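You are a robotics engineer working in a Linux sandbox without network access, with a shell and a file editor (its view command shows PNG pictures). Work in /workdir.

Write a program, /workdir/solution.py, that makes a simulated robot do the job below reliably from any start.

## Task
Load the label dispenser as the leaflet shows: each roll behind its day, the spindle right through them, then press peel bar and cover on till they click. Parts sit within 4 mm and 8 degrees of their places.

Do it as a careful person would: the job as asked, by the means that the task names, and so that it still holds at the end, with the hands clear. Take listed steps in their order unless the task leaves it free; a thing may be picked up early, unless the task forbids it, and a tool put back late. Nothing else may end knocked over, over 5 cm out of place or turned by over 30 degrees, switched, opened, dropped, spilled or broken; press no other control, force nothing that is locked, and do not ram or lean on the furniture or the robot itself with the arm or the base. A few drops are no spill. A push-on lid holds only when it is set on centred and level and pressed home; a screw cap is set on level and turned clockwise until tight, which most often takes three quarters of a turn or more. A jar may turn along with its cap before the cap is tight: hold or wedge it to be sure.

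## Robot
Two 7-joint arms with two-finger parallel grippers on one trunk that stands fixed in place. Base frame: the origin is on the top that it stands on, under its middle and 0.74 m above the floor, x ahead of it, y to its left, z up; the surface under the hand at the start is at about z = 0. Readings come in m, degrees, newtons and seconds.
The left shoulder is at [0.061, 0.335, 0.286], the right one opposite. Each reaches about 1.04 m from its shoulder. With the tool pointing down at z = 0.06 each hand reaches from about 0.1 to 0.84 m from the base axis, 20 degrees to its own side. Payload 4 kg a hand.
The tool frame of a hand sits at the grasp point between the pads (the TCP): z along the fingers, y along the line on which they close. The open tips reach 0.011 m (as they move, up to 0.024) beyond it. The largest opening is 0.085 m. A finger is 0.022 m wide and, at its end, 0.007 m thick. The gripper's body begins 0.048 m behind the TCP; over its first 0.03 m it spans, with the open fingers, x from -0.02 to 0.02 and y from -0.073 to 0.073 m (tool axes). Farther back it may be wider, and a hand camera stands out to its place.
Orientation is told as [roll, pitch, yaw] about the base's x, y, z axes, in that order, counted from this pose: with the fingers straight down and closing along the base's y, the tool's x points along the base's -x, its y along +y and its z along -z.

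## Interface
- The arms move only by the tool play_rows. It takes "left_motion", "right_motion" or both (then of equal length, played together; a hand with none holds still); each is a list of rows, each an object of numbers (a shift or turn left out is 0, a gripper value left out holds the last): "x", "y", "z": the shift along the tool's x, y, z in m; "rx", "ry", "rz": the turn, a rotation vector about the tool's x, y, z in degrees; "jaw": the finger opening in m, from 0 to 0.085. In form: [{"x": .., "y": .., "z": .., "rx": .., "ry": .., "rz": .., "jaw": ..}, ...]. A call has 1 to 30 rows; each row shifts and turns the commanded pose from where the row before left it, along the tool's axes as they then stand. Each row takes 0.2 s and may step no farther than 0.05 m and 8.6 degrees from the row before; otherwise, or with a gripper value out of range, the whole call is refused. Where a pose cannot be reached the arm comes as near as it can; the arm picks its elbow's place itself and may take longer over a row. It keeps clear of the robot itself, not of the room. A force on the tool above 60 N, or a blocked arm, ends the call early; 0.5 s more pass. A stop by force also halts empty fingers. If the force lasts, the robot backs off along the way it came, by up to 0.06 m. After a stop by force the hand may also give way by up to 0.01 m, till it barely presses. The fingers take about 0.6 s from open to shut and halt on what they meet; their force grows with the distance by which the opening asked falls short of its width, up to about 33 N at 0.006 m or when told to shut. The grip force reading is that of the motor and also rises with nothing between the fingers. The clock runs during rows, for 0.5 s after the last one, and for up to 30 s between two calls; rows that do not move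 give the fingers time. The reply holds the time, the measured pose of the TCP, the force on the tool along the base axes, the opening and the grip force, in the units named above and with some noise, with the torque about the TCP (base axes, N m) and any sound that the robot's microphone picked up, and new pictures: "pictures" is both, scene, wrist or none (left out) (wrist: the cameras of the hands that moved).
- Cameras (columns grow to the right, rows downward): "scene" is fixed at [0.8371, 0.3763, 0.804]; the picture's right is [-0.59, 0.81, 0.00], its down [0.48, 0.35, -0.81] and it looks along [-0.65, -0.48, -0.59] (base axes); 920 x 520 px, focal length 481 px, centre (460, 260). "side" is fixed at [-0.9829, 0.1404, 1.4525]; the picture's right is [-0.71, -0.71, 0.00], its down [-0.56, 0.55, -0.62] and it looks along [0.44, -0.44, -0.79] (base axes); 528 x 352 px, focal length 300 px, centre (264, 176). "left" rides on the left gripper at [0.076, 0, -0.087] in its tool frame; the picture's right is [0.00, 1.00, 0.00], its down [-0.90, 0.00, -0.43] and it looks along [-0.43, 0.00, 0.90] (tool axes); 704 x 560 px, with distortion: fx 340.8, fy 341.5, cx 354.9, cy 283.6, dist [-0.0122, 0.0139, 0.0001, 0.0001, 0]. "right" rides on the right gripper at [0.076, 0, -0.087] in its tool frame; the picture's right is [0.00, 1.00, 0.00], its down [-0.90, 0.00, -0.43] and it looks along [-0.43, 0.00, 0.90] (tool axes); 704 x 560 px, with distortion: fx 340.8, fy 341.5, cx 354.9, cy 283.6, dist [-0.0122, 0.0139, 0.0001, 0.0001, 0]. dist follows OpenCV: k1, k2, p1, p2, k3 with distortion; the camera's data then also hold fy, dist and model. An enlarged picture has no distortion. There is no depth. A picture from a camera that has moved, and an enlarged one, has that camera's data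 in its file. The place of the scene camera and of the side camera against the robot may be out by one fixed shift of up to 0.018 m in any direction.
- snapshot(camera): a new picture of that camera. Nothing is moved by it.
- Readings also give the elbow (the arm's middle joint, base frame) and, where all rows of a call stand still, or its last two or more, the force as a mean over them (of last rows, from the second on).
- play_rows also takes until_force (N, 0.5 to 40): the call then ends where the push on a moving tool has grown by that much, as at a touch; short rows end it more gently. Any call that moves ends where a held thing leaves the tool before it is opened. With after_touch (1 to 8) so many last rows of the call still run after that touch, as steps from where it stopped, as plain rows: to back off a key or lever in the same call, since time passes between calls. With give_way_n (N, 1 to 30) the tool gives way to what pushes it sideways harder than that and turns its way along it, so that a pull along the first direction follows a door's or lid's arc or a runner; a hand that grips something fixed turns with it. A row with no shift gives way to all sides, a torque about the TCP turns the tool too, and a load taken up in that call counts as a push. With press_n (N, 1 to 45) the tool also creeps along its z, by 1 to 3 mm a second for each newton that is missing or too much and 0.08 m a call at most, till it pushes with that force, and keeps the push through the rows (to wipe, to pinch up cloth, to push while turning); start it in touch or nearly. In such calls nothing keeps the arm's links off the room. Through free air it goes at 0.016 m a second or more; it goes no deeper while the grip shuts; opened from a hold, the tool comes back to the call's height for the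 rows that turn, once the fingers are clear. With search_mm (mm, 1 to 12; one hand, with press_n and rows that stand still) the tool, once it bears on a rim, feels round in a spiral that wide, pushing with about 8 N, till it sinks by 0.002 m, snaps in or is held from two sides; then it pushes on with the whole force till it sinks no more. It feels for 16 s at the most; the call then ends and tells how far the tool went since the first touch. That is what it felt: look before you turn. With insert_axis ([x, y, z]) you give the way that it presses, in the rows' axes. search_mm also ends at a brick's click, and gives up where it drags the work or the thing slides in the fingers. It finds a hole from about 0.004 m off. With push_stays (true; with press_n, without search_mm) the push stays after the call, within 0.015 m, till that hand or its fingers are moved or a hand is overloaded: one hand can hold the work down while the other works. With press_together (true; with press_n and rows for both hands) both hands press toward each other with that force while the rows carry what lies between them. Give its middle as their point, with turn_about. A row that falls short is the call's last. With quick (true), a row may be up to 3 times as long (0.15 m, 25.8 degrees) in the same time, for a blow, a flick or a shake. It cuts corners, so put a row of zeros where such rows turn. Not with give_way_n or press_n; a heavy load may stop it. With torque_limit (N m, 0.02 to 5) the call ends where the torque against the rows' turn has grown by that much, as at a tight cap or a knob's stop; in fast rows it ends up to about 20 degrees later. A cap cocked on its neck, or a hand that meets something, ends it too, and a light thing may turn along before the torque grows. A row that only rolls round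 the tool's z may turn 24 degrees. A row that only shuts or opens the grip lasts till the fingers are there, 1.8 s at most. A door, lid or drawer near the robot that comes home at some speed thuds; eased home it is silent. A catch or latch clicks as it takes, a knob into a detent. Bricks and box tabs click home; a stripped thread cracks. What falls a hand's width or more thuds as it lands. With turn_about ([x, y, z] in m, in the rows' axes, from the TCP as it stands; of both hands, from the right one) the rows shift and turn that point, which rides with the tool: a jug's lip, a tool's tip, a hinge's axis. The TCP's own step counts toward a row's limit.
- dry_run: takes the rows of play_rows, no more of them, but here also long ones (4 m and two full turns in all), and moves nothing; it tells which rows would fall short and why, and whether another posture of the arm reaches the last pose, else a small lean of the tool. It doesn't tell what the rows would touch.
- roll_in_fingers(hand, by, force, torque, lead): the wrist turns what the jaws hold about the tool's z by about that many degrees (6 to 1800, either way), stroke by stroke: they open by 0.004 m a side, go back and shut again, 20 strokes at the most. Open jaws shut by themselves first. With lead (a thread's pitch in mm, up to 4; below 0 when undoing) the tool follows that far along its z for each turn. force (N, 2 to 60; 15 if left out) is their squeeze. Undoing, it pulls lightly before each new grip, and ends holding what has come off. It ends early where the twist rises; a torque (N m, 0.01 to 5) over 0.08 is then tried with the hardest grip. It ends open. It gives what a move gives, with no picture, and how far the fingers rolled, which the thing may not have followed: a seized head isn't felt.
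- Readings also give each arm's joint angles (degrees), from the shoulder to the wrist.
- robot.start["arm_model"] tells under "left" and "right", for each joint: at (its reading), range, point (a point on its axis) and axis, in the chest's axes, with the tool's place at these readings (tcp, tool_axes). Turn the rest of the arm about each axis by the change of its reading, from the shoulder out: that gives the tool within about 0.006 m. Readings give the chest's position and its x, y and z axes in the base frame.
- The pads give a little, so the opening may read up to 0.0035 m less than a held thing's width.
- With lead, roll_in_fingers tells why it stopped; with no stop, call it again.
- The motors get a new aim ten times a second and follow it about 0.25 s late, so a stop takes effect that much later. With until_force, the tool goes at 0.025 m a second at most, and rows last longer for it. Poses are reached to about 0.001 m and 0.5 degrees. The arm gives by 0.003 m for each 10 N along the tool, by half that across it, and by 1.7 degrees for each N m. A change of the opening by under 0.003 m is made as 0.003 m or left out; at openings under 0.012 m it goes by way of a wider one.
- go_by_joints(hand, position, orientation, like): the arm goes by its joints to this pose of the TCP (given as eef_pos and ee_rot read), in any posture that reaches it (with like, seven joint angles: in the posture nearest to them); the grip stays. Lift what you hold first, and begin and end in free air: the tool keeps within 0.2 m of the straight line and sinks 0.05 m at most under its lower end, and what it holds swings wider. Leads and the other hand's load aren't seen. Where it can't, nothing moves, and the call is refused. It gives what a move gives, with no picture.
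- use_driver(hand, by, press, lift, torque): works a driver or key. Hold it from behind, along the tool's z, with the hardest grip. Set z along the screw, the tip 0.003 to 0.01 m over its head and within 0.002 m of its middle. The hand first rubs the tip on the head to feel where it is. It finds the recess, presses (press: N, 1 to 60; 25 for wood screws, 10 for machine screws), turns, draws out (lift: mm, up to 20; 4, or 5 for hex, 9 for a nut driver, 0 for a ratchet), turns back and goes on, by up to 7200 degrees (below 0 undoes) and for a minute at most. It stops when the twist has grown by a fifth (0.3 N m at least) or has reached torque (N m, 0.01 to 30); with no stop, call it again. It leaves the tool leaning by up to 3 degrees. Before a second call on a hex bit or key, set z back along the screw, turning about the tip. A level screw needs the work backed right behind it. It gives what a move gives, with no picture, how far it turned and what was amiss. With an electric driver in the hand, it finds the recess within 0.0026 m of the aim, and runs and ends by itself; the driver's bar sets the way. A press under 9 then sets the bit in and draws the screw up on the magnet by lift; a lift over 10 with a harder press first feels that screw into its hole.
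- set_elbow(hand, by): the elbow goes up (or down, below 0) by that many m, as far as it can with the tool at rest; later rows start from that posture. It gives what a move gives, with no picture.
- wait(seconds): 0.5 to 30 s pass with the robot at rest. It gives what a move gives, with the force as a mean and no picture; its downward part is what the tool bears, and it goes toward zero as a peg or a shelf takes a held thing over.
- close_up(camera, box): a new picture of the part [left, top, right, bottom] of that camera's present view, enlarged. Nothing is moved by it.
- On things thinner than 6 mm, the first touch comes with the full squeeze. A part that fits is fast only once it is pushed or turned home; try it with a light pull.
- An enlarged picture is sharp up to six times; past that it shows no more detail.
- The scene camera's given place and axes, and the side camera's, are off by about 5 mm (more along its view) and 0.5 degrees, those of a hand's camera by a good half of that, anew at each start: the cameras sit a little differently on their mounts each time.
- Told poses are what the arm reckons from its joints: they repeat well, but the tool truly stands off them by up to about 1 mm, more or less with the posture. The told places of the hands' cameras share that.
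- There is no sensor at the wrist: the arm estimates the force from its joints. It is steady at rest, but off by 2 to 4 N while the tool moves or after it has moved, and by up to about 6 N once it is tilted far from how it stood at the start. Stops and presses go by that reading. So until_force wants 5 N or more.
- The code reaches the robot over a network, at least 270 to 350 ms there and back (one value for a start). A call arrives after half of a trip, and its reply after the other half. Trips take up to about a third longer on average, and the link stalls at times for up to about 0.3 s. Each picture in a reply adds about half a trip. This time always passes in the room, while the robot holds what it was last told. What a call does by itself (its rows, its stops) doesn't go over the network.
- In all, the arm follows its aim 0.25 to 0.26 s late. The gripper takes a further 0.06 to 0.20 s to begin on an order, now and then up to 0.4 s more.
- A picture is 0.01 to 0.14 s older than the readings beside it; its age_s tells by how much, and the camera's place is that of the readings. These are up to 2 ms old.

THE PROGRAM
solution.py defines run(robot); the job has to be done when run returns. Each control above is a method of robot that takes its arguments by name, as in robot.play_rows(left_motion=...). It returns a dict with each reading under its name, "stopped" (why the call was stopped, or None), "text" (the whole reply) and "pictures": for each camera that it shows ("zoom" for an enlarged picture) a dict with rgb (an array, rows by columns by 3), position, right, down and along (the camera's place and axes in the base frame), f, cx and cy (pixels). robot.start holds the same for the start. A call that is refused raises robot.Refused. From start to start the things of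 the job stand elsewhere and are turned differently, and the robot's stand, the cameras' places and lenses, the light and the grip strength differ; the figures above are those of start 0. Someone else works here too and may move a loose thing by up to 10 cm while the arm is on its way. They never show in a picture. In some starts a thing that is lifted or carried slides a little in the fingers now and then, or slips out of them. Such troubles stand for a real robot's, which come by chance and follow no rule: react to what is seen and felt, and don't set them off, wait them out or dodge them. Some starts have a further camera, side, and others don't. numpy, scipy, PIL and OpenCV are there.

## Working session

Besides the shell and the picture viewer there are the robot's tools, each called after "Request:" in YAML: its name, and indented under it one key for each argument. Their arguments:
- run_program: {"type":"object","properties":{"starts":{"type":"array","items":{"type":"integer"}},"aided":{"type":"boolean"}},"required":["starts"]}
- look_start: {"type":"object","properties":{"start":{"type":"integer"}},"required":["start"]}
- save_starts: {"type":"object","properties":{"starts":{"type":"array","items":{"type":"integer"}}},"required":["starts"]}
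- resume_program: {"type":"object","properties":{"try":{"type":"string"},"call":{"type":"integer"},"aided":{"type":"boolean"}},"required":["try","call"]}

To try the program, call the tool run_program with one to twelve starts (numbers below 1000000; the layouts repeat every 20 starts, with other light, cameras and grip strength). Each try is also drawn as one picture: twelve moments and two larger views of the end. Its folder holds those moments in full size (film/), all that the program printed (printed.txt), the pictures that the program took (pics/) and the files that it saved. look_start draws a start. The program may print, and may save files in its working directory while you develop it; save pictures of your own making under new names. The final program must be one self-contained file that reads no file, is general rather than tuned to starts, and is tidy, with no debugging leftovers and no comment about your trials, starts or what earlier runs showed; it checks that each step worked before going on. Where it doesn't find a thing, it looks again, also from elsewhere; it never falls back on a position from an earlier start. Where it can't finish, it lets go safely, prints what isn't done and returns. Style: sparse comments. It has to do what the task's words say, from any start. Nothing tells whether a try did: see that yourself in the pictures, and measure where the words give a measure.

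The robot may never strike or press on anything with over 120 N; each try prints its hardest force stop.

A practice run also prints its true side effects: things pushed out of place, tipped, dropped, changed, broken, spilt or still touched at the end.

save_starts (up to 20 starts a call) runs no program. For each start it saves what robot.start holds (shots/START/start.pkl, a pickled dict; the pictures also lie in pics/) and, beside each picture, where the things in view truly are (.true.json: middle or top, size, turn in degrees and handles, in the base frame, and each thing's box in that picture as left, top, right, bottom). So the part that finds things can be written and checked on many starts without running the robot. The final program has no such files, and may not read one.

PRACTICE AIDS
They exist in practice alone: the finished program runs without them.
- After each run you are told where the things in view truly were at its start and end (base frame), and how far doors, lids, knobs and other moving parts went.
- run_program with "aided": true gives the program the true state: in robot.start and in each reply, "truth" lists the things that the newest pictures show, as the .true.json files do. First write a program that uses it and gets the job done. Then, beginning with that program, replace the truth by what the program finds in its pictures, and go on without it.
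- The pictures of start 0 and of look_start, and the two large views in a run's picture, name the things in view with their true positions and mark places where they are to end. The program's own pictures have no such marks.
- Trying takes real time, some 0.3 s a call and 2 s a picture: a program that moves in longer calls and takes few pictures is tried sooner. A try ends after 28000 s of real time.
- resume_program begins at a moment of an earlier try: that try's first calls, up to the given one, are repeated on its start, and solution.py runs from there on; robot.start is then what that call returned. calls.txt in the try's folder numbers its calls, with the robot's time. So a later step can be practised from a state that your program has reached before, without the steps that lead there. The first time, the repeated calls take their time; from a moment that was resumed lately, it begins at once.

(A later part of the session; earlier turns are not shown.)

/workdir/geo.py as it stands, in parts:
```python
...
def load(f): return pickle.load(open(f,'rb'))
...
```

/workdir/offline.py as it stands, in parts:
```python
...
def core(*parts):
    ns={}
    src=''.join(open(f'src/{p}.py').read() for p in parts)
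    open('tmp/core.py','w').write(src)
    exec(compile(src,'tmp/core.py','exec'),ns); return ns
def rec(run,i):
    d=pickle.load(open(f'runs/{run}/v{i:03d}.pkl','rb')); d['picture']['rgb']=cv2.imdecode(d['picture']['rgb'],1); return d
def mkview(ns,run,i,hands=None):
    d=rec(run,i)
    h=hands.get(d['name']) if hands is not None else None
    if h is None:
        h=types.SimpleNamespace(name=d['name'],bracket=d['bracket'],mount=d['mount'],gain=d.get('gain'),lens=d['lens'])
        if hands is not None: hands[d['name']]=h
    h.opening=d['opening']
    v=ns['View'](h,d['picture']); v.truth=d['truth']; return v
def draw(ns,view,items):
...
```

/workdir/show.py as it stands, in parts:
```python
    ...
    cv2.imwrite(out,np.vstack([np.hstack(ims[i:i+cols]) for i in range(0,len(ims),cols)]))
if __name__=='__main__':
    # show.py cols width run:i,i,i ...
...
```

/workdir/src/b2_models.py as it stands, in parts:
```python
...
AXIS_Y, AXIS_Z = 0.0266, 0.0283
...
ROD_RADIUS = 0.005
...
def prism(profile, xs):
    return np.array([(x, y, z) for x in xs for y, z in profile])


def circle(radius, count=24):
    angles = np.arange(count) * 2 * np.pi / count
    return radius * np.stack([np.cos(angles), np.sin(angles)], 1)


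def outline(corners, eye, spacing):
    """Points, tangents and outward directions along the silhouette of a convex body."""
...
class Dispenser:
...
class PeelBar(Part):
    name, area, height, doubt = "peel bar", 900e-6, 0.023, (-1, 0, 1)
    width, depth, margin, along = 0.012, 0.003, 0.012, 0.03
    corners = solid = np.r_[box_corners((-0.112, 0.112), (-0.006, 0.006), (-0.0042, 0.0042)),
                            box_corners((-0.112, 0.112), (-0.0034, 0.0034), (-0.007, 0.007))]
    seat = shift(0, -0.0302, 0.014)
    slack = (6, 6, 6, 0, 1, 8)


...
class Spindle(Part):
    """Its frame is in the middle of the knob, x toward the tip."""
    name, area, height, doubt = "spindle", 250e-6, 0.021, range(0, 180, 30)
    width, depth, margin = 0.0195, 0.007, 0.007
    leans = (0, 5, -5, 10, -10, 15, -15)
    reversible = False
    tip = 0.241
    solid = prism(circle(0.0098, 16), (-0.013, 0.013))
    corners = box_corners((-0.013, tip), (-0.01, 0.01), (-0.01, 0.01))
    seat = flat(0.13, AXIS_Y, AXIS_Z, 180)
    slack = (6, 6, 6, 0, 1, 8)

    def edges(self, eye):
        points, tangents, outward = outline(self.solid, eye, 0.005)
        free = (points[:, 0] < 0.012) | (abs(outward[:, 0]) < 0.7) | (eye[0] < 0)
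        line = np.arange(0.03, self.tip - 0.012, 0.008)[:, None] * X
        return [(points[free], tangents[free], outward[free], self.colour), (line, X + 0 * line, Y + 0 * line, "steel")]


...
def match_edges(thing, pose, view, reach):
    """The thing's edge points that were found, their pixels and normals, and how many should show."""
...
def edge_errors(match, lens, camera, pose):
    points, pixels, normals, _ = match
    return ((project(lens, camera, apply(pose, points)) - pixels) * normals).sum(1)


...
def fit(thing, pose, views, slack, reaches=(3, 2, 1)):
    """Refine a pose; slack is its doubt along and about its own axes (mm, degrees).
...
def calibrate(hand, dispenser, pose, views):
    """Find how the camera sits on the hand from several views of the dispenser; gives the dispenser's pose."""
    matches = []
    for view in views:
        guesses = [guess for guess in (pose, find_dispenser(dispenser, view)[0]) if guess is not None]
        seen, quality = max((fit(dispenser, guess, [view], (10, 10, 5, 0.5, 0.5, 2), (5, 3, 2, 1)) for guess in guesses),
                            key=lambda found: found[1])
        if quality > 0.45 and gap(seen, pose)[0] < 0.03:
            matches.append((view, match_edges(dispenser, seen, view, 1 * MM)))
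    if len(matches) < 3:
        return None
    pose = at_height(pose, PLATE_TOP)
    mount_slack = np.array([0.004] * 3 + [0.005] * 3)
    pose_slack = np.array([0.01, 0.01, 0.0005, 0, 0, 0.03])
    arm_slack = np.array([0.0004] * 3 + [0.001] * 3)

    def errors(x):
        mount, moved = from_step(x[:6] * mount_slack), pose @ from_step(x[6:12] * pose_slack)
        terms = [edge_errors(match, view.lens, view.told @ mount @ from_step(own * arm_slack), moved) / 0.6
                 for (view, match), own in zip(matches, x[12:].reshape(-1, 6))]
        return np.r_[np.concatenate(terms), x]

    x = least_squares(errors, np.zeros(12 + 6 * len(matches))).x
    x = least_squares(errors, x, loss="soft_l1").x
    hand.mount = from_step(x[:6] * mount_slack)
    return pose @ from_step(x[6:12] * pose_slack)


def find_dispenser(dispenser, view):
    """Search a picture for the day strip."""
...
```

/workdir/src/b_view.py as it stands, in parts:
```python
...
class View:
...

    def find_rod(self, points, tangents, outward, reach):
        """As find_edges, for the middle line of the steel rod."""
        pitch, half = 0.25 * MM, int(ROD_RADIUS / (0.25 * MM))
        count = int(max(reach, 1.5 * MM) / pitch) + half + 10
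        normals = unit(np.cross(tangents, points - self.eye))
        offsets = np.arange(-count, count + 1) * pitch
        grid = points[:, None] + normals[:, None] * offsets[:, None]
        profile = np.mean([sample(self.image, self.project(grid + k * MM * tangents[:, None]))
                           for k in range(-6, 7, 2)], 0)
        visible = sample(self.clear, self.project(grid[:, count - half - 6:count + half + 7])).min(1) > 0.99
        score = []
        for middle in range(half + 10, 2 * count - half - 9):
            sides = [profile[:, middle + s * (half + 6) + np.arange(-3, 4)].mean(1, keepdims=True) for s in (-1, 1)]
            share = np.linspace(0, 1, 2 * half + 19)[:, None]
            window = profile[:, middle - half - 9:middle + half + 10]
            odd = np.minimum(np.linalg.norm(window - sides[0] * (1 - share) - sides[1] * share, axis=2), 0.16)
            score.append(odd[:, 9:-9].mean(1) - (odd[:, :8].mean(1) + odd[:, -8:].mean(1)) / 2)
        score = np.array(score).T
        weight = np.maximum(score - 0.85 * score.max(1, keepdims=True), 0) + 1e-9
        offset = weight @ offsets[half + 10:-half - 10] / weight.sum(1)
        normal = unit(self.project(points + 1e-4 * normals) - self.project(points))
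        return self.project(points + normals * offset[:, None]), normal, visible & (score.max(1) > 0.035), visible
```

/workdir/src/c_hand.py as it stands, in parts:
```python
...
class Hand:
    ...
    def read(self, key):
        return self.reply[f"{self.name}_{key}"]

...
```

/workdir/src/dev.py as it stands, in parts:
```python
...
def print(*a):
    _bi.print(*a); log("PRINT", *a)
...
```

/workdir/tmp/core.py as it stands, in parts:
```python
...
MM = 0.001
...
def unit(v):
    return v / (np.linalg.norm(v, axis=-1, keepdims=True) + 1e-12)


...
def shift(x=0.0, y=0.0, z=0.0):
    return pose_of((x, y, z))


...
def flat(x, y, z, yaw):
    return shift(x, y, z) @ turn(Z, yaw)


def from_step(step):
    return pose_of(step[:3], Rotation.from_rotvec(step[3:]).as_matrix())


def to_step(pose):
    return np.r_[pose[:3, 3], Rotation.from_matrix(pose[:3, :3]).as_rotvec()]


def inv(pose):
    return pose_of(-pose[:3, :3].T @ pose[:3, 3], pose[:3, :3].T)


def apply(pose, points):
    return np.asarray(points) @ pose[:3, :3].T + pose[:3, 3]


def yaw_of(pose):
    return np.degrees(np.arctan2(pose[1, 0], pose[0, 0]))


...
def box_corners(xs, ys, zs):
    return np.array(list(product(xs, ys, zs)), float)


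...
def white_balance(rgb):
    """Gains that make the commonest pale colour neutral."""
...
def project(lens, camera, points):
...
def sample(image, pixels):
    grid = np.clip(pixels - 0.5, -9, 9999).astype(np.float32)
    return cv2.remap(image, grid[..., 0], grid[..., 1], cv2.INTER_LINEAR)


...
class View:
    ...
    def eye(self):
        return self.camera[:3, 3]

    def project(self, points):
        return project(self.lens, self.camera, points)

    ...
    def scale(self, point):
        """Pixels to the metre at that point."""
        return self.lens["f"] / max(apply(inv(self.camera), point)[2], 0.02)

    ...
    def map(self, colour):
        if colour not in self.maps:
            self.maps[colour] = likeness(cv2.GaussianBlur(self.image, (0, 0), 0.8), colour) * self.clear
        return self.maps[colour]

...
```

View /workdir/tmp/a.png

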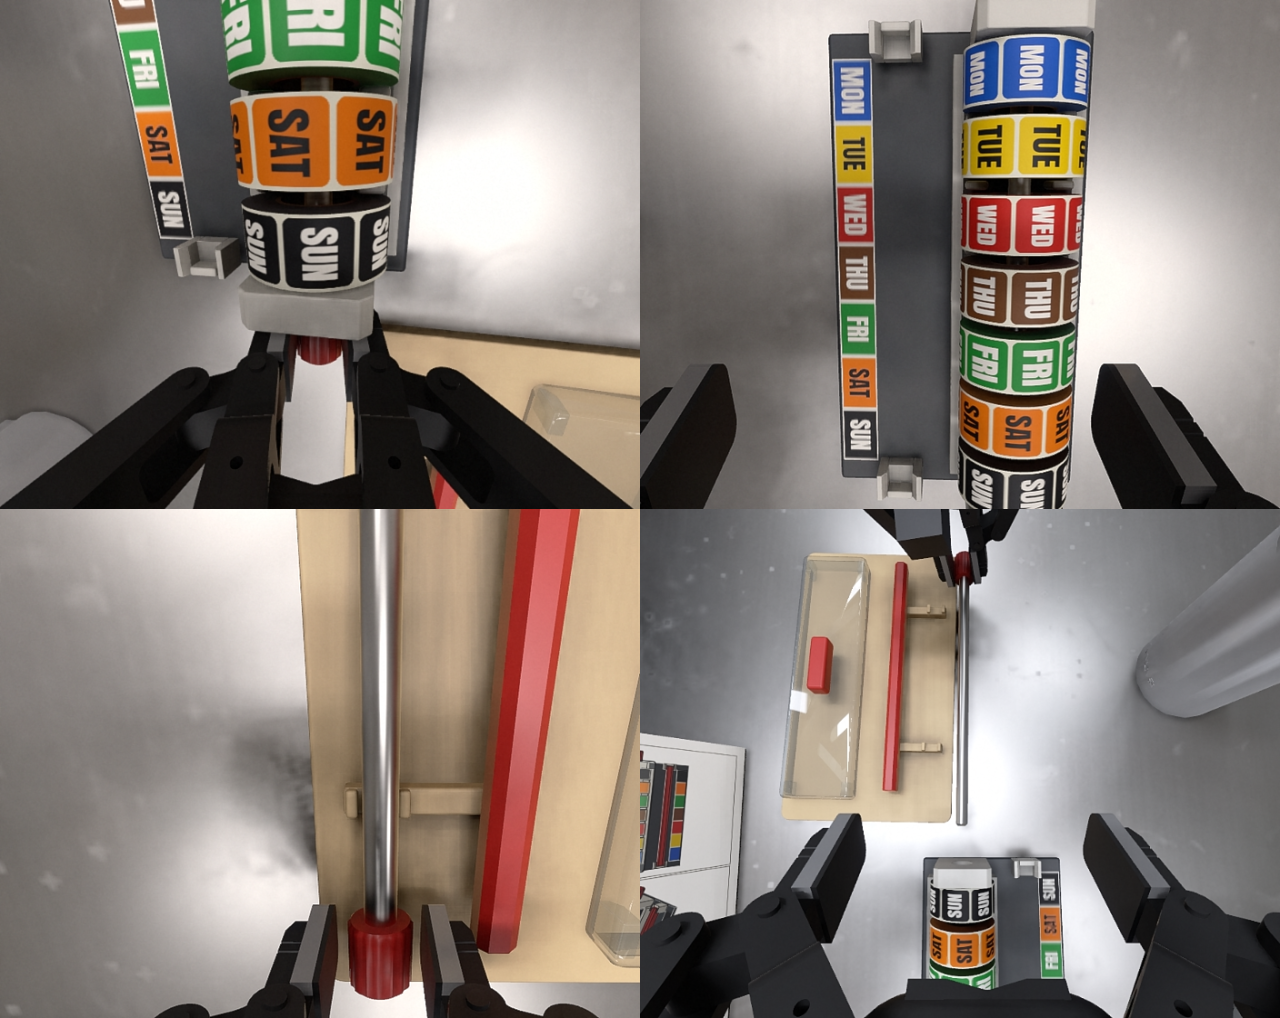

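```bash
cd /workdir && grep -h "fit dispenser" runs/013_start0/log.txt | cut -c1-140; python3 - <<'E'
import offline
for r,i in (('013_start0',20),('013_start0',57),('015_start0',1),('015_start0',15)):
    print(offline.rec(r,i)['truth'].get('label dispenser'))
E
```

```text
fit dispenser in see_dispenser v[3]: [278.6 -42.7   2.7] yaw 151.26 tilt 0.00 q=0.94 moved [-2.1 -0.2 -4.3  0.   0.  -0. ]
fit dispenser in <genexpr> v[4]: [282.9 -41.    1.8] yaw 151.28 tilt -0.63 q=0.88 moved [-2.9 -3.5 -0.8 -0.2  0.6  0. ]
fit dispenser in <genexpr> v[4]: [282.9 -41.    1.8] yaw 151.28 tilt -0.61 q=0.91 moved [ 0.1 -0.   0.  -0.2  0.6  0. ]
fit dispenser in <genexpr> v[5]: [276.3 -36.6   2.6] yaw 151.30 tilt 0.30 q=0.89 moved [ 5.  -4.2 -0.   0.1 -0.3  0. ]
fit dispenser in <genexpr> v[5]: [276.3 -36.6   2.6] yaw 151.30 tilt 0.30 q=0.88 moved [-0.   0.  -0.1  0.1 -0.3  0. ]
fit dispenser in <genexpr> v[6]: [277.  -42.7   3.4] yaw 151.29 tilt -0.15 q=0.96 moved [1.4 0.8 0.7 0.4 0.1 0. ]
fit dispenser in <genexpr> v[6]: [277.  -42.7   3.4] yaw 151.29 tilt -0.15 q=0.96 moved [ 0.   0.  -0.2  0.4  0.2  0. ]
fit dispenser in see_dispenser v[7]: [275.9 -40.8   7.2] yaw 151.29 tilt 0.00 q=0.87 moved [ 2.5  3.9  0.2  0.   0.  -0. ]
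fit dispenser in <genexpr> v[8]: [277.8 -35.5   7.2] yaw 151.29 tilt -0.23 q=0.82 moved [ 0.9 -5.6 -0.  -0.3  0.2  0. ]
fit dispenser in <genexpr> v[8]: [277.8 -35.5   7.1] yaw 151.27 tilt -0.13 q=0.84 moved [ 0.   0.  -0.1 -0.2  0.1 -0. ]
fit dispenser in <genexpr> v[9]: [275.5 -39.1   6.9] yaw 151.27 tilt -0.10 q=0.32 moved [ 1.1 -1.3 -0.4 -0.5  0.1 -0. ]
fit dispenser in <genexpr> v[9]: [283.4 -43.4   6.8] yaw 151.26 tilt -0.09 q=0.83 moved [ 0.   0.   0.  -0.2  0.1 -0. ]
fit dispenser in <genexpr> v[10]: [277.  -42.2   6.5] yaw 151.25 tilt -0.23 q=0.85 moved [-1.7  0.7 -0.7 -0.2  0.2 -0. ]
fit dispenser in <genexpr> v[10]: [277.  -42.2   6.5] yaw 151.25 tilt -0.20 q=0.84 moved [-0.   0.   0.1 -0.2  0.2 -0. ]
fit dispenser in see_dispenser v[11]: [280.1 -39.3   7.1] yaw 150.47 tilt 0.00 q=0.87 moved [ 0.5  0.3  0.1  0.   0.  -0. ]
fit dispenser in stand_dispenser v[12]: [280.5 -39.2   7.9] yaw 151.27 tilt 0.00 q=0.91 moved [-0.3 -0.3  0.9  0.   0.   0.8]
fit dispenser in stand_dispenser v[13]: [280.7 -39.2   8.3] yaw 151.26 tilt 0.00 q=0.97 moved [-0.4 -0.4  1.2  0.   0.   0.8]
fit dispenser in see_dispenser v[14]: [256.7 -30.2   7. ] yaw -89.77 tilt 0.00 q=0.86 moved [ 0.2  1.7 -0.   0.   0.   0.2]
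fit dispenser in load_roll v[20]: [255.1 -31.6   7.8] yaw -90.54 tilt 0.00 q=0.76 moved [ 1.4 -1.6  0.8  0.   0.  -0.8]
fit dispenser in load_roll v[26]: [255.9 -30.6   7.6] yaw -90.23 tilt 0.00 q=0.78 moved [ 0.4 -0.8  0.6  0.   0.  -0.5]
fit dispenser in load_roll v[32]: [256.1 -30.5   7.7] yaw -90.32 tilt 0.00 q=0.81 moved [ 0.3 -0.7  0.7  0.   0.  -0.5]
fit dispenser in load_roll v[38]: [256.4 -30.    7.8] yaw -90.35 tilt 0.00 q=0.82 moved [-0.2 -0.3  0.8  0.   0.  -0.6]
fit dispenser in load_roll v[44]: [256.5 -29.7   7.5] yaw -90.36 tilt 0.00 q=0.75 moved [-0.6 -0.2  0.5  0.   0.  -0.6]
fit dispenser in load_roll v[50]: [256.9 -29.1   7.3] yaw -90.32 tilt 0.00 q=0.64 moved [-1.1  0.2  0.3  0.   0.  -0.5]
fit dispenser in load_roll v[57]: [257.5 -28.5   7.3] yaw -90.26 tilt 0.00 q=0.60 moved [-1.8  0.8  0.3  0.   0.  -0.5]
{'name': 'label dispenser', 'centre': [0.256, -0.031, 0.032], 'size': [0.234, 0.126, 0.063], 'yaw': -90.0, 'tilt': 0, 'foot_top_z': [0.0, 0.063]}
{'name': 'label dispenser', 'centre': [0.256, -0.031, 0.032], 'size': [0.234, 0.126, 0.063], 'yaw': -90.0, 'tilt': 0, 'foot_top_z': [0.0, 0.063]}
{'name': 'label dispenser', 'centre': [0.256, -0.031, 0.032], 'size': [0.234, 0.126, 0.063], 'yaw': -90.0, 'tilt': 0, 'foot_top_z': [0.0, 0.063]}
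{'name': 'label dispenser', 'centre': [0.256, -0.03, 0.032], 'size': [0.234, 0.126, 0.063], 'yaw': -90.0, 'tilt': 0, 'foot_top_z': [0.0, 0.063]}
```

```bash
cd /workdir && python3 - <<'E'
import offline,numpy as np
np.set_printoptions(precision=2,suppress=True,linewidth=150)
ns=offline.core('a_base','b_view','b2_models')
for r in ('013_start0','010_start1','012_start0','011_start1','009_start1'):
    try:
        d=offline.rec(r,13)
    except Exception as e: print(r,e); continue
    for h,s in d['state']['hands'].items():
        print(r,h,ns['to_step'](s['mount'])*[1e3,1e3,1e3,57.3,57.3,57.3])
E
grep -h "fit dispenser" runs/010_start1/log.txt | cut -c1-120 | head -24
```

```text
013_start0 left [-4.97  0.92  0.15 -0.13  0.09  0.82]
013_start0 right [ 1.68 -1.28 -4.97  0.41 -0.07 -0.03]
010_start1 left [-0.5   1.82  1.94 -0.13  0.01 -0.08]
010_start1 right [-0.28  0.61 -6.84  0.18  0.15 -0.06]
012_start0 left [0. 0. 0. 0. 0. 0.]
012_start0 right [ 1.75 -1.3  -4.9   0.41 -0.08 -0.02]
011_start1 [Errno 2] No such file or directory: 'runs/011_start1/v013.pkl'
009_start1 [Errno 2] No such file or directory: 'runs/009_start1/v013.pkl'
fit dispenser in see_dispenser v[3]: [257.3  12.3   0.4] yaw -151.27 tilt 0.00 q=0.99 moved [ 0.8  3.  -6.6  0.   0.   0
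fit dispenser in see_dispenser v[7]: [257.9  10.8   9.1] yaw -151.45 tilt 0.00 q=1.00 moved [ 1.2  2.5  2.1  0.   0.  -0
fit dispenser in see_dispenser v[11]: [258.4  13.2   7.2] yaw -151.37 tilt 0.00 q=1.00 moved [ 0.5  0.6  0.2  0.   0.  -
fit dispenser in stand_dispenser v[12]: [258.4  14.1   8.3] yaw -151.24 tilt 0.00 q=0.95 moved [-0.4 -0.7  1.1  0.   0. 
fit dispenser in stand_dispenser v[13]: [258.6  14.2   8.5] yaw -151.23 tilt 0.00 q=0.98 moved [-0.6 -0.8  1.2  0.   0. 
fit dispenser in see_dispenser v[14]: [254.9  20.6   7.2] yaw -89.96 tilt 0.00 q=0.98 moved [-0.6 -0.1  0.2  0.   0.   0
fit dispenser in load_roll v[20]: [255.1  19.6   7.6] yaw -90.09 tilt 0.00 q=0.87 moved [ 1.   0.1  0.4  0.   0.  -0.1]
fit dispenser in load_roll v[26]: [255.   20.2   7.4] yaw -90.07 tilt 0.00 q=0.79 moved [ 0.3  0.1  0.2  0.   0.  -0.1]
fit dispenser in load_roll v[32]: [254.9  20.7   7.8] yaw -89.83 tilt 0.00 q=0.94 moved [-0.1  0.   0.6  0.   0.   0.1]
fit dispenser in load_roll v[38]: [255.3  21.1   7.5] yaw -89.93 tilt 0.00 q=0.99 moved [-0.5  0.3  0.3  0.   0.   0. ]
fit dispenser in load_roll v[44]: [255.4  21.4   7.3] yaw -90.05 tilt 0.00 q=0.99 moved [-0.8  0.5  0.1  0.   0.  -0.1]
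fit dispenser in load_roll v[50]: [255.5  21.6   7.2] yaw -90.18 tilt 0.00 q=0.92 moved [-1.   0.6 -0.   0.   0.  -0.2]
```

```bash
cd /workdir && python3 - <<'E'
import json,glob
for s in range(20):
    T={}
    for f in glob.glob(f'shots/{s}/pics/*.true.json'):
        d=json.load(open(f))
        d=d if isinstance(d,list) else d.get('things',d)
        for t in d: T[t['name']]=t
    if s==0: print(list(T))
    o=[]
    for n in ('label dispenser','parts rest','roll spindle','peel bar','dispenser cover','roll board'):
        t=T.get(n)
        o.append('%s %d,%d,%d y%d t%d'%(n.split()[-1][:3],*[round(c*1000) for c in t['centre']],t['yaw'],t['tilt']) if t else n+' -')
    print(s,' | '.join(o))
E
```

```text
['label dispenser', 'monday label roll', 'tuesday label roll', 'wednesday label roll', 'thursday label roll', 'friday label roll', 'saturday label roll', 'sunday label roll', 'roll spindle', 'peel bar', 'dispenser cover', 'parts rest', 'label dispenser leaflet', 'roll board']
0 dis 280,-39,32 y151 t0 | res 372,-320,10 y-91 t0 | spi 312,-321,21 y179 t90 | bar 347,-320,23 y-91 t0 | cov 414,-321,25 y-91 t0 | boa 286,248,7 y-83 t0
1 dis 257,14,32 y-151 t0 | res 375,-270,10 y-90 t0 | spi 316,-272,21 y180 t90 | bar 350,-270,23 y-90 t0 | cov 417,-270,25 y-90 t0 | boa 300,295,7 y-88 t0
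2 dis 333,137,32 y84 t0 | res 374,-173,10 y-91 t0 | spi 315,-174,21 y179 t90 | bar 349,-172,23 y-91 t0 | cov 416,-173,25 y-91 t0 | boa 292,399,7 y-80 t0
3 dis 285,23,32 y128 t0 | res 367,-283,10 y-90 t0 | spi 308,-284,21 y180 t90 | bar 342,-282,23 y-90 t0 | cov 409,-283,25 y-90 t0 | boa 291,313,7 y-93 t0
4 dis 274,133,32 y149 t0 | res 368,-194,10 y-89 t0 | spi 308,-197,21 y-179 t90 | bar 343,-194,23 y-89 t0 | cov 410,-193,25 y-89 t0 | boa 288,398,7 y-92 t0
5 dis 258,26,32 y176 t0 | res 366,-248,10 y-87 t0 | spi 307,-253,21 y-177 t90 | bar 341,-249,23 y-87 t0 | cov 408,-246,25 y-87 t0 | boa 295,315,7 y-86 t0
6 dis 294,119,32 y-175 t0 | res 374,-228,10 y-91 t0 | spi 314,-229,21 y179 t90 | bar 349,-227,23 y-91 t0 | cov 416,-229,25 y-91 t0 | boa 288,360,7 y-81 t0
7 dis 248,14,32 y-99 t0 | res 375,-270,10 y-90 t0 | spi 316,-272,21 y180 t90 | bar 358,-252,23 y90 t0 | cov 417,-270,25 y-90 t0 | boa 287,292,7 y-80 t0
8 dis 296,-18,32 y153 t0 | res 362,-372,10 y-85 t0 | spi 303,-380,21 y-175 t90 | bar 337,-374,23 y-85 t0 | cov 404,-368,25 y-85 t0 | boa 299,245,7 y-88 t0
9 dis 262,38,32 y-102 t0 | res 363,-264,10 y-88 t0 | spi 304,-269,21 y-178 t90 | bar 338,-265,23 y-88 t0 | cov 405,-263,25 y-88 t0 | boa 280,310,7 y-83 t0
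10 dis 265,54,32 y-5 t0 | res 367,-280,10 y-87 t0 | spi 308,-286,21 y-177 t90 | bar 342,-282,23 y-87 t0 | cov 409,-278,25 y-87 t0 | boa 289,304,7 y-103 t0
11 dis 280,52,32 y109 t0 | res 369,-283,10 y-87 t0 | spi 309,-288,21 y-177 t90 | bar 344,-284,23 y-87 t0 | cov 429,-374,24 y91 t6 | boa 282,314,7 y-89 t0
12 dis 274,101,32 y120 t0 | res 373,-200,10 y-90 t0 | spi 314,-202,21 y180 t90 | bar 348,-200,23 y-90 t0 | cov 415,-200,25 y-90 t0 | boa 290,360,7 y-90 t0
13 dis 289,144,32 y-72 t0 | res 363,-159,10 y-87 t0 | spi 304,-164,21 y-177 t90 | bar 338,-160,23 y-87 t0 | cov 405,-157,25 y-87 t0 | boa 299,413,7 y-95 t0
14 dis 259,54,32 y-97 t0 | res 362,-276,10 y-84 t0 | spi 304,-284,21 y-174 t90 | bar 337,-279,23 y-84 t0 | cov 404,-272,25 y-84 t0 | boa 296,315,7 y-86 t0
15 dis 276,34,32 y103 t0 | res 366,-305,10 y-92 t0 | spi 306,-305,21 y178 t90 | bar 341,-304,23 y-92 t0 | cov 399,-318,25 y92 t0 | boa 291,313,7 y-89 t0
16 dis 251,-65,32 y-103 t0 | res 369,-398,10 y-92 t0 | spi 309,-399,21 y178 t90 | bar 344,-397,23 y-92 t0 | cov 411,-400,25 y-92 t0 | boa 289,216,7 y-88 t0
17 dis 268,-11,32 y7 t0 | res 366,-260,10 y-88 t0 | spi 307,-264,21 y-178 t90 | bar 341,-260,23 y-88 t0 | cov 408,-258,25 y-88 t0 | boa 279,303,7 y-86 t0
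18 dis 257,55,32 y-136 t0 | res 375,-270,10 y-90 t0 | spi 316,-272,21 y180 t90 | bar 350,-270,23 y-90 t0 | cov 417,-270,25 y-90 t0 | boa 287,307,7 y-89 t0
19 dis 277,-17,32 y-123 t0 | res 375,-320,10 y-90 t0 | spi 316,-322,21 y180 t90 | bar 350,-320,23 y-90 t0 | cov 417,-320,25 y-90 t0 | boa 293,268,7 y-92 t0
```

```bash
cd /workdir && cat e3.py | head -60; python3 - <<'E'
import offline,numpy as np,cv2
ns=offline.core('a_base','b_view','b2_models')
S=ns['Spindle']()
pose=ns['flat'](0.310,-0.435,0.021,89)
ims=[]
for i in (3,4,5,6):
    v=offline.mkview(ns,'015_start0',i)
    im=offline.draw(ns,v,[(S,pose)])
    c=v.project(pose[:3,3]); r=int(v.scale(pose[:3,3])*0.022)
    im=cv2.getRectSubPix(im,(2*r,2*r),tuple(map(float,c)))
    ims.append(cv2.resize(im,(320,320),interpolation=cv2.INTER_CUBIC))
cv2.imwrite('tmp/a.png',np.hstack(ims))
E
```

```text
# measure handle / bar / knob dims with multi-view fits
from offline import *
ns=core('a_base','b_view','b2_models'); globals().update(ns)
np.set_printoptions(linewidth=200,precision=2,suppress=True)
for s in (1,2,7,13,16):
    run=f'006_start{s}'; hands={}
    for nm,i in (('left',0),('right',8)):
        d=rec(run,i+1); hands[nm]=types.SimpleNamespace(name=nm,bracket=d['bracket'],mount=np.eye(4),gain=white_balance(cv2.imread(f'runs/{run}/pics/000_{nm}.png')[:,:,::-1]),lens=d['lens'])
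    V={i:mkview(ns,run,i,hands) for i in range(9,16)}
    T=V[15].truth; D=Dispenser(); t=T['label dispenser']
    p=calibrate(hands['right'],D,flat(*t['centre'][:2],0.007,t['yaw']),[V[k] for k in (11,12,13)])
    views=[V[14],V[15],V[9]]
    for cls,n,f,x0 in ((Cover,'dispenser cover',lambda d:np.concatenate([box_corners((-x,x),(-y,y),(-d[2],z)) for x,y,z in ((d[0],d[1]-.0015,d[2]-.0015),(d[0]-.0015,d[1],d[2]-.0015),(d[0]-.0015,d[1]-.0015,d[2]))]),(.024,.008,.006)),
                       (PeelBar,'peel bar',lambda d:prism(np.array([(-d[1],-d[2]),(-d[1],d[2]),(-d[3],.007),(d[3],.007),(d[1],d[2]),(d[1],-d[2]),(d[3],-.007),(-d[3],-.007)]),(-d[0],d[0])),(.112,.006,.0035,.003))):
        th=cls(); t=T[n]; pose=flat(*t['centre'][:2],0.037 if cls is Cover else 0.023,t['yaw']); d=np.array(x0)
        for it in range(4):
            th.solid=f(d); pose,q=fit(th,pose,views,(5,5,5,0,1,3),(3,2,1.5))
            M=[match_edges(th,pose,v,0.0015) for v in views]
            def err(x):
                sol=f(d+x[6:]*1e-3); pp=pose@from_step(x[:6]*[1e-3,1e-3,1e-3,0,.002,.01]); out=[]
                for v,m in zip(views,M):
                    h=cv2.convexHull(v.project(apply(pp,sol)).astype(np.float32))
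                    out+=[cv2.pointPolygonTest(h,tuple(map(float,a)),True)/v.scale(pp[:3,3])/2e-4 for a in m[1]]
                return np.r_[out,x*.3]
            x=least_squares(err,np.zeros(6+len(d)),loss='soft_l1',diff_step=None,x_scale=1,jac='3-point',method='trf',max_nfev=15) if 0 else None
            # finite differences with a coarse step
            x=np.zeros(6+len(d))
            for _ in range(4):
                e=err(x); J=np.array([(err(x+.1*np.eye(len(x))[k])-e)/.1 for k in range(len(x))]).T; w=1/np.sqrt(1+e**2)
                x-=np.linalg.lstsq(J*w[:,None],e*w,rcond=None)[0]
            d=d+x[6:]*1e-3; pose=pose@from_step(x[:6]*[1e-3,1e-3,1e-3,0,.002,.01])
        print(s,n,d*1e3,(pose[:3,3]-t['centre'])*1e3,pose[2,3]*1e3,round(wrap(yaw_of(pose)-t['yaw']),2),round(q,2))
```

View /workdir/tmp/a.png

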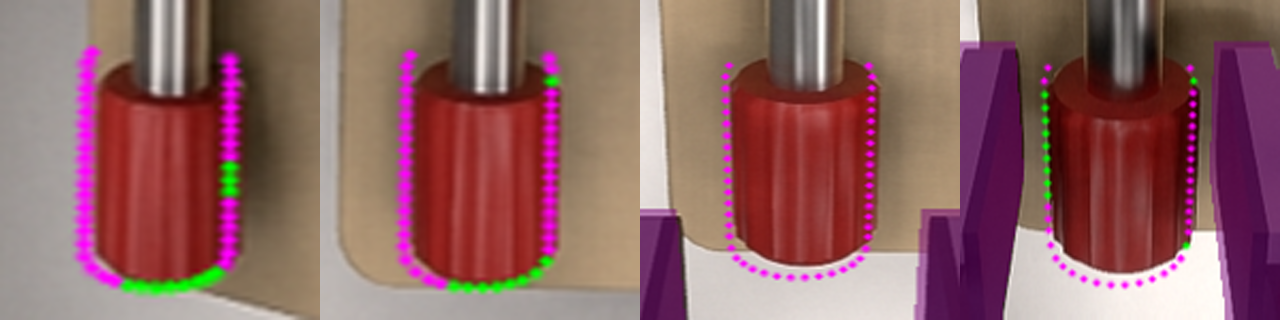

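```bash
cd /workdir && cat > e4.py <<'E'
from offline import *
ns=core('a_base','b_view','b2_models'); globals().update(ns)
np.set_printoptions(linewidth=200,precision=2,suppress=True)
def dims(th,pose,views,f,x0,slack):
    d=np.array(x0)
    for it in range(4):
        th.solid=f(d); pose,q=fit(th,pose,views,slack,(4,3,2,1.5) if it==0 else (2,1.5))
        M=[match_edges(th,pose,v,0.003 if it==0 else .0015) for v in views]
        sc=np.array([1e-3,1e-3,1e-3,0,.0005,.002])
        def err(x):
            sol=f(d+x[6:]*1e-3); pp=pose@from_step(x[:6]*sc); out=[]
            for v,m in zip(views,M):
                h=cv2.convexHull(v.project(apply(pp,sol)).astype(np.float32))
                out+=[cv2.pointPolygonTest(h,tuple(map(float,a)),True)/v.scale(pp[:3,3])/2e-4 for a,p in zip(m[1],m[0]) if p[0]<.02]
            return np.r_[out,x*.3]
        x=np.zeros(6+len(d))
        for _ in range(5):
            e=err(x); J=np.array([(err(x+.1*np.eye(len(x))[k])-e)/.1 for k in range(len(x))]).T; w=1/np.sqrt(1+e**2)
            x-=np.linalg.lstsq(J*w[:,None],e*w,rcond=None)[0]
        d=d+x[6:]*1e-3; pose=pose@from_step(x[:6]*sc)
    return d,pose,q
class S2(Spindle):
    def edges(self, eye):
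        points, tangents, outward = outline(self.solid, eye, 0.005)
        free = (points[:, 0] < 0) | (abs(points[:, 1]) > .006) | (eye[0] < 0)
        line = np.arange(0.03, self.tip - 0.012, 0.008)[:, None] * X
        return [(points[free], tangents[free], outward[free], self.colour), (line, X + 0 * line, Y + 0 * line, "steel")]
if __name__=='__main__':
  for run in ('015_start0','014_start0'):
    V=[mkview(ns,run,i) for i in (3,4,5,6)]
    th=S2()
    d,pose,q=dims(th,flat(.311,-.435,.021,89.2),V,lambda d:prism(circle(d[1],16),(-d[0],d[0])),(.011,.0098),(5,5,5,0,.3,2))
    print(d*1e3,pose[:3,3]*1e3,yaw_of(pose),np.degrees(pose[2,0]),q,V[0].truth['roll spindle'])
E
python3 e4.py
```

```text
[10.79 10.16] [ 310.8  -436.45   19.15] 89.15783913569807 0.29634168991919996 0.796875 {'name': 'roll spindle', 'centre': [0.312, -0.321, 0.021], 'size': [0.02, 0.02, 0.254], 'yaw': 179.0, 'tilt': 90, 'foot_top_z': [0.009, 0.033]}
[11.26  9.81] [ 311.16 -434.93   24.77] 89.27153505997093 -0.44310334473336344 0.7341269841269841 {'name': 'roll spindle', 'centre': [0.312, -0.321, 0.021], 'size': [0.02, 0.02, 0.254], 'yaw': 179.0, 'tilt': 90, 'foot_top_z': [0.009, 0.033]}
```

```bash
cd /workdir && python3 - <<'E'
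import re
p='src/b2_models.py'; s=open(p).read()
s=s.replace('''    width, depth, margin = 0.0195, 0.007, 0.007
''','''    width, depth, margin, along = 0.0197, 0.007, 0.007, 0.004
''')
s=s.replace('''    tip = 0.241
    solid = prism(circle(0.0098, 16), (-0.013, 0.013))
    corners = box_corners((-0.013, tip), (-0.01, 0.01), (-0.01, 0.01))
    seat = flat(0.13, AXIS_Y, AXIS_Z, 180)''','''    tip = 0.243
    solid = prism(circle(0.01, 16), (-0.011, 0.011))
    corners = box_corners((-0.011, tip), (-0.01, 0.01), (-0.01, 0.01))
    seat = flat(0.128, AXIS_Y, AXIS_Z, 180)''')
s=s.replace('''        free = (points[:, 0] < 0.012) | (abs(outward[:, 0]) < 0.7) | (eye[0] < 0)
''','''        free = (points[:, 0] < 0) | (abs(points @ unit(np.cross(X, eye))) > ROD_RADIUS + MM) | (eye[0] < 0)
''')
s=s.replace("seat = shift(0, -0.0302, 0.014)","seat = shift(0, -0.0298, 0.016)")
old=s[s.index("    mount_slack = np.array"):s.index("    x = least_squares(errors, np.zeros(12")]
new='''    mount_slack = np.array([0.004] * 3 + [0.004] * 3)
    pose_slack = np.array([0.01, 0.01, 0.0005, 0, 0, 0.03])
    view_slack = np.array([0.0004] * 3 + [0.02, 0.02, 0.001])

    def errors(x):
        mount, moved = from_step(x[:6] * mount_slack), pose @ from_step(x[6:12] * pose_slack)
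        terms = [edge_errors(match, view.lens, view.told @ mount, moved @ from_step(own * view_slack)) / 0.6
                 for (view, match), own in zip(matches, x[12:].reshape(-1, 6))]
        return np.r_[np.concatenate(terms), x]

'''
s=s.replace(old,new)
open(p,'w').write(s)
E
cat > e5.py <<'E'
from offline import *
ns=core('a_base','b_view','b2_models'); globals().update(ns)
np.set_printoptions(linewidth=200,precision=2,suppress=True)
for run in ('013_start0','010_start1'):
  for idx in ((3,4,5,6),(7,8,9,10)):
    hands={}
    V=[mkview(ns,run,i,hands) for i in idx]; h=V[0].hand; h.mount=np.eye(4)
    D=Dispenser(); p,q=find_dispenser(D,V[0])
    p=calibrate(h,D,p,V)
    print(run,h.name,to_step(h.mount)*[1e3,1e3,1e3,57.3,57.3,57.3],p[:3,3]*1e3,round(yaw_of(p),2),V[0].truth['label dispenser']['centre'])
S=Spindle(); V=[mkview(ns,'015_start0',i) for i in (3,4)]
p=flat(.3124,-.4337,.0224,89.71)
for v in V:
    p,q=fit(S,p,[v],S.slack,(4,3,2,1.5)); print(p[:3,3]*1e3,yaw_of(p),np.degrees(p[2,0]),q)
    if v is V[0]: p0=p
p,q=fit(S,p0,V,(6,6,8,0,5,5),(6,4,2,1.5)); print(p[:3,3]*1e3,yaw_of(p),np.degrees(p[2,0]),q)
cv2.imwrite('tmp/a.png',np.hstack([draw(ns,v,[(S,p)]) for v in V]))
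E
python3 e5.py
```

```text
013_start0 right [ 1.53 -2.94 -4.88  0.09 -0.02 -0.01] [280.07 -38.69   6.91] 151.29 [0.28, -0.039, 0.032]
013_start0 left [-4.94  1.53  0.17 -0.03  0.06 -0.01] [280.81 -39.19   7.  ] 151.28 [0.28, -0.039, 0.032]
010_start1 right [ 0.19 -0.08 -6.66  0.03  0.07 -0.  ] [257.94  13.36   6.95] -151.29 [0.257, 0.014, 0.032]
010_start1 left [-0.37  2.32  2.06 -0.04 -0.03 -0.03] [258.61  13.84   7.16] -151.41 [0.257, 0.014, 0.032]
[ 310.52 -437.5    18.86] 90.6968765324533 0.3861600262770808 0.7361111111111112
[ 310.92 -436.62   20.62] 89.21038520508162 0.9097664755456641 0.9285714285714286
[ 310.94 -436.91   19.62] 89.21999363393878 3.159658919867191 0.8275862068965517
```

View /workdir/tmp/a.png

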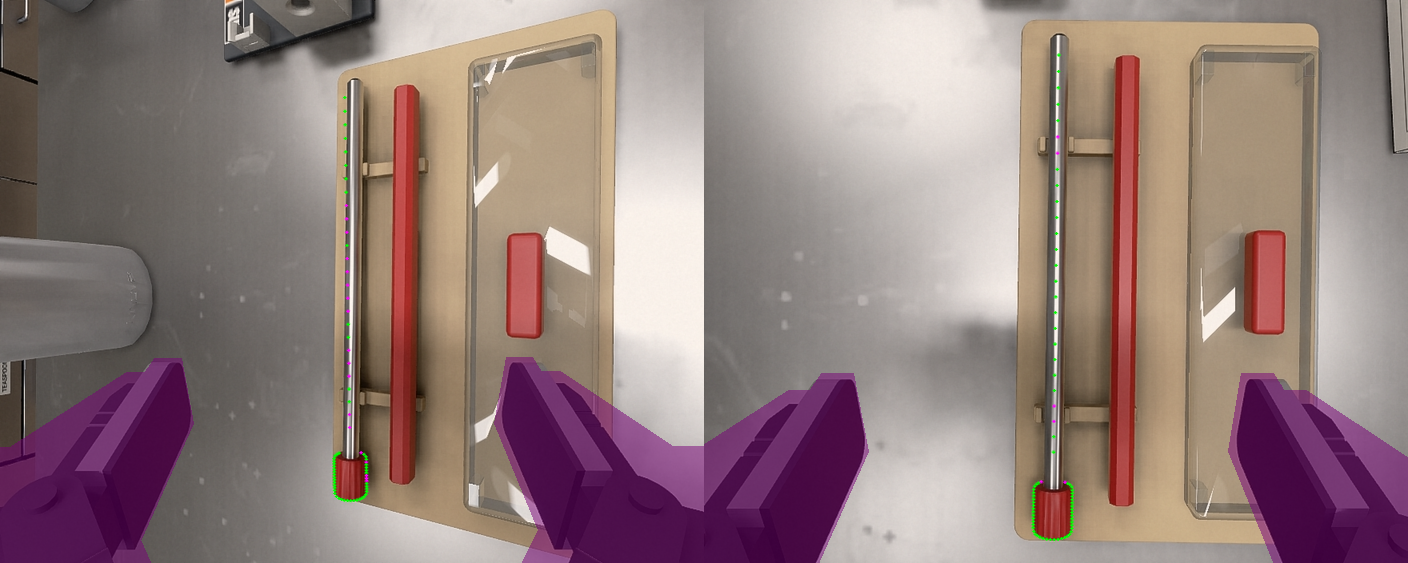

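```bash
cd /workdir && cat > e6.py <<'E'
from offline import *
ns=core('a_base','b_view','b2_models'); globals().update(ns)
np.set_printoptions(linewidth=200,precision=2,suppress=True)
def straight(v,pose):
    pts=apply(pose,np.arange(0.012,0.26,0.001)[:,None]*X); t=pose[:3,0]
    n=unit(np.cross(t,pts-v.eye)); off=np.arange(-60,61)*0.25*MM
    return sample(v.image,v.project(pts[:,None]+n[:,None]*off[:,None]))
CASES=[]
for i in (3,4,5): CASES.append((mkview(ns,'015_start0',i),flat(.3109,-.4368,.021,89.2)))
for i in (9,10): CASES.append((mkview(ns,'015_start0',i),flat(.2817,-.421,.035,89.4)))
for s in (1,2,7,13,16):
    run=f'006_start{s}'; hands={}
    for nm,i in (('left',0),('right',8)):
        d=rec(run,i+1); hands[nm]=types.SimpleNamespace(name=nm,bracket=d['bracket'],mount=np.eye(4),gain=white_balance(cv2.imread(f'runs/{run}/pics/000_{nm}.png')[:,:,::-1]),lens=d['lens'])
    V={i:mkview(ns,run,i,hands) for i in range(9,16)}
    T=V[15].truth; D=Dispenser(); t=T['label dispenser']
    p=calibrate(hands['right'],D,flat(*t['centre'][:2],0.007,t['yaw']),[V[k] for k in (11,12,13)])
    t=T['roll spindle']; pose=flat(*t['centre'],t['yaw']-90)@shift(-.116)
    CASES+=[(V[14],pose),(V[15],pose),(V[9],pose)]
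if __name__=='__main__':
    ims=[np.clip(straight(v,p)[:,:,::-1]*255,0,255).astype(np.uint8) for v,p in CASES]
    for im in ims: im[:6,[40,80]]=(0,255,0); im[-6:,[40,80]]=(0,255,0); im[:,0]=0
    cv2.imwrite('tmp/a.png',np.vstack([np.hstack(ims[:10]),np.hstack(ims[10:])]))
E
python3 e6.py
```

```text
(no output)
```

View /workdir/tmp/a.png

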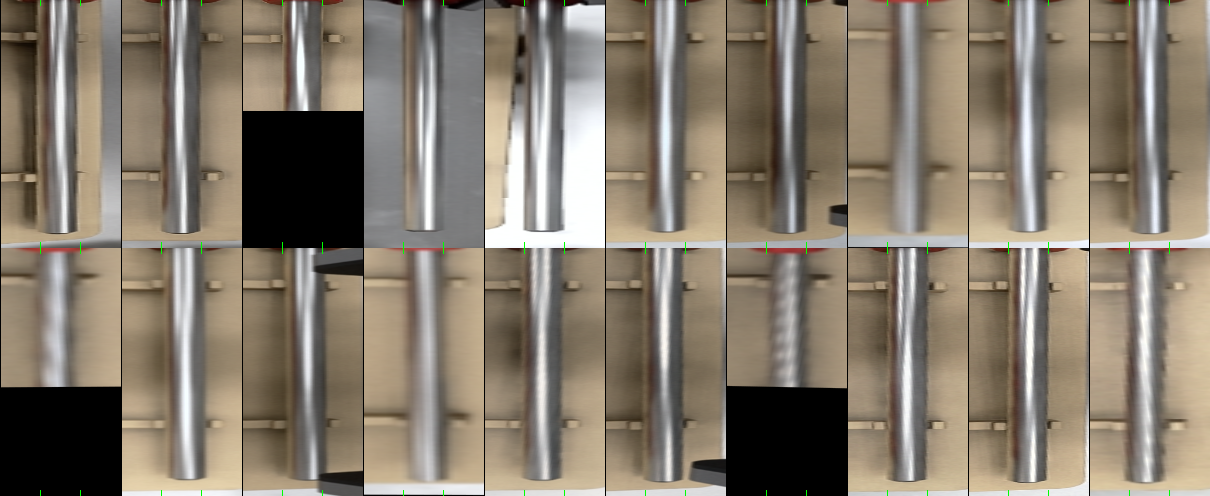

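```bash
cd /workdir && python3 - <<'E'
p='src/b_view.py'; s=open(p).read()
old=s[s.index("    def find_rod("):]
new='''    def find_rod(self, points, tangents, outward, reach):
        """As find_edges, for the middle line of the steel rod: a bright streak between two dark flanks."""
        pitch, half = ROD_RADIUS / 20, 23
        count = int(max(reach, 1.5 * MM) / pitch) + half
        normals = unit(np.cross(tangents, points - self.eye))
        offsets = np.arange(-count, count + 1) * pitch
        grid = points[:, None] + normals[:, None] * offsets[:, None]
        profile = np.mean([sample(self.image, self.project(grid + k * MM * tangents[:, None]))
                           for k in range(-6, 7, 2)], 0)
        visible = sample(self.clear, self.project(grid[:, count - half:count + half + 1])).min(1) > 0.99
        window = np.lib.stride_tricks.sliding_window_view(profile, 2 * half + 1, axis=1)
        pale = window.min(2)
        streak = pale[..., 14:-14].max(2) - np.maximum(pale[..., 3:14].min(2), pale[..., -14:-3].min(2))
        sides = sum(np.sqrt(np.linalg.norm(window[..., a] - window[..., b], axis=2)) for a, b in ((1, 6), (-2, -7)))
        score = np.clip(streak, 0, 0.15) * (0.3 + sides)
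        weight = np.maximum(score - 0.85 * score.max(1, keepdims=True), 0) + 1e-9
        offset = weight @ offsets[half:-half] / weight.sum(1)
        normal = unit(self.project(points + 1e-4 * normals) - self.project(points))
        return self.project(points + normals * offset[:, None]), normal, visible & (score.max(1) > 0.03), visible
'''
open(p,'w').write(s.replace(old,new))
E
cat > e7.py <<'E'
from e6 import *
S=Spindle(); rng=np.random.default_rng(0); ims=[]
for v,p in CASES:
    R=[]
    for k in range(4):
        g=p@from_step(rng.normal(size=6)*[.002,.002,0,0,0,.015])
        f,q=fit(S,g,[v],(6,6,.1,0,0.01,8),(8,4,2,1.5)); R.append([*apply(inv(p)@f,[(0,0,0),(.243,0,0)])[:,1]*1e3,(inv(p)@f)[0,3]*1e3,q])
    print(np.mean(R,0),np.ptp(R,axis=0))
    im=np.clip(straight(v,f)[:,:,::-1]*255,0,255).astype(np.uint8); im[::12,[40,80]]=(0,255,0); ims.append(im)
cv2.imwrite('tmp/a.png',np.vstack([np.hstack(ims[:10]),np.hstack(ims[10:])]))
E
python3 e7.py
```

```text
[-0.78 -1.19  0.46  0.9 ] [0.   0.   0.01 0.  ]
[-0.   -0.    0.31  0.83] [0.01 0.   0.01 0.01]
[0.1  1.13 1.97 0.8 ] [0.01 2.46 0.02 0.03]
[-0.27 -3.21 -0.68  0.62] [0.09 0.06 0.09 0.01]
[ 0.36 -0.39  1.59  0.68] [0.   0.   0.02 0.01]
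[ 0.4   1.51 -0.65  0.76] [0.03 3.72 0.01 0.04]
[0.38 0.79 0.04 0.79] [0.   0.01 0.02 0.02]
[0.52 1.14 0.48 1.  ] [0.   0.   0.01 0.  ]
[-0.55 -2.58 -0.52  0.69] [0.13 9.12 0.03 0.1 ]
[-0.26 -0.65  0.21  0.8 ] [0.01 0.09 0.01 0.03]
[-1.35 -6.36 -0.24  0.96] [0.01 0.08 0.01 0.02]
[ 0.71 -3.31 -0.32  0.7 ] [0.01 0.08 0.01 0.03]
[ 0.94  1.13 -0.51  0.86] [0.03 0.06 0.01 0.03]
[0.38 0.96 0.45 1.  ] [0.03 0.04 0.   0.  ]
[-0.45 -0.38 -0.37  0.86] [0. 0. 0. 0.]
[-0.45 -0.45 -0.11  0.86] [0.01 0.01 0.03 0.  ]
[0.72 0.27 0.9  0.99] [0.01 0.22 0.01 0.  ]
[0.42 0.29 0.97 0.92] [0.01 0.03 0.01 0.  ]
[ 0.45 -0.4   1.11  0.89] [0.   0.02 0.01 0.  ]
[-0.46 -1.1   1.41  0.99] [0.   0.   0.01 0.  ]
```

View /workdir/tmp/a.png

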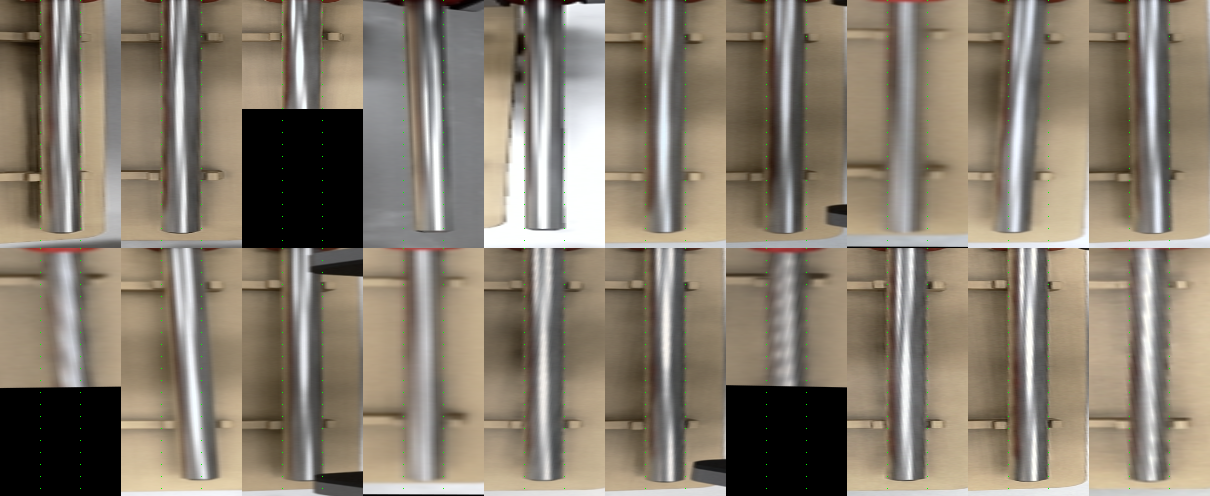

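```bash
cd /workdir && cat > e8.py <<'E'
from e6 import *
ims=[]
for v,p in CASES:
    a=straight(v,p); a=cv2.blur(a,(1,13)); g=np.linalg.norm(a[:,4:]-a[:,:-4],axis=2); g=np.pad(g,((0,0),(2,2)))
    im=np.clip(np.sqrt(g)*400,0,255).astype(np.uint8); im[:6,[40,80]]=255; ims.append(im)
cv2.imwrite('tmp/a.png',np.vstack([np.hstack(ims[:10]),np.hstack(ims[10:])]))
E
python3 e8.py
```

```text
(no output)
```

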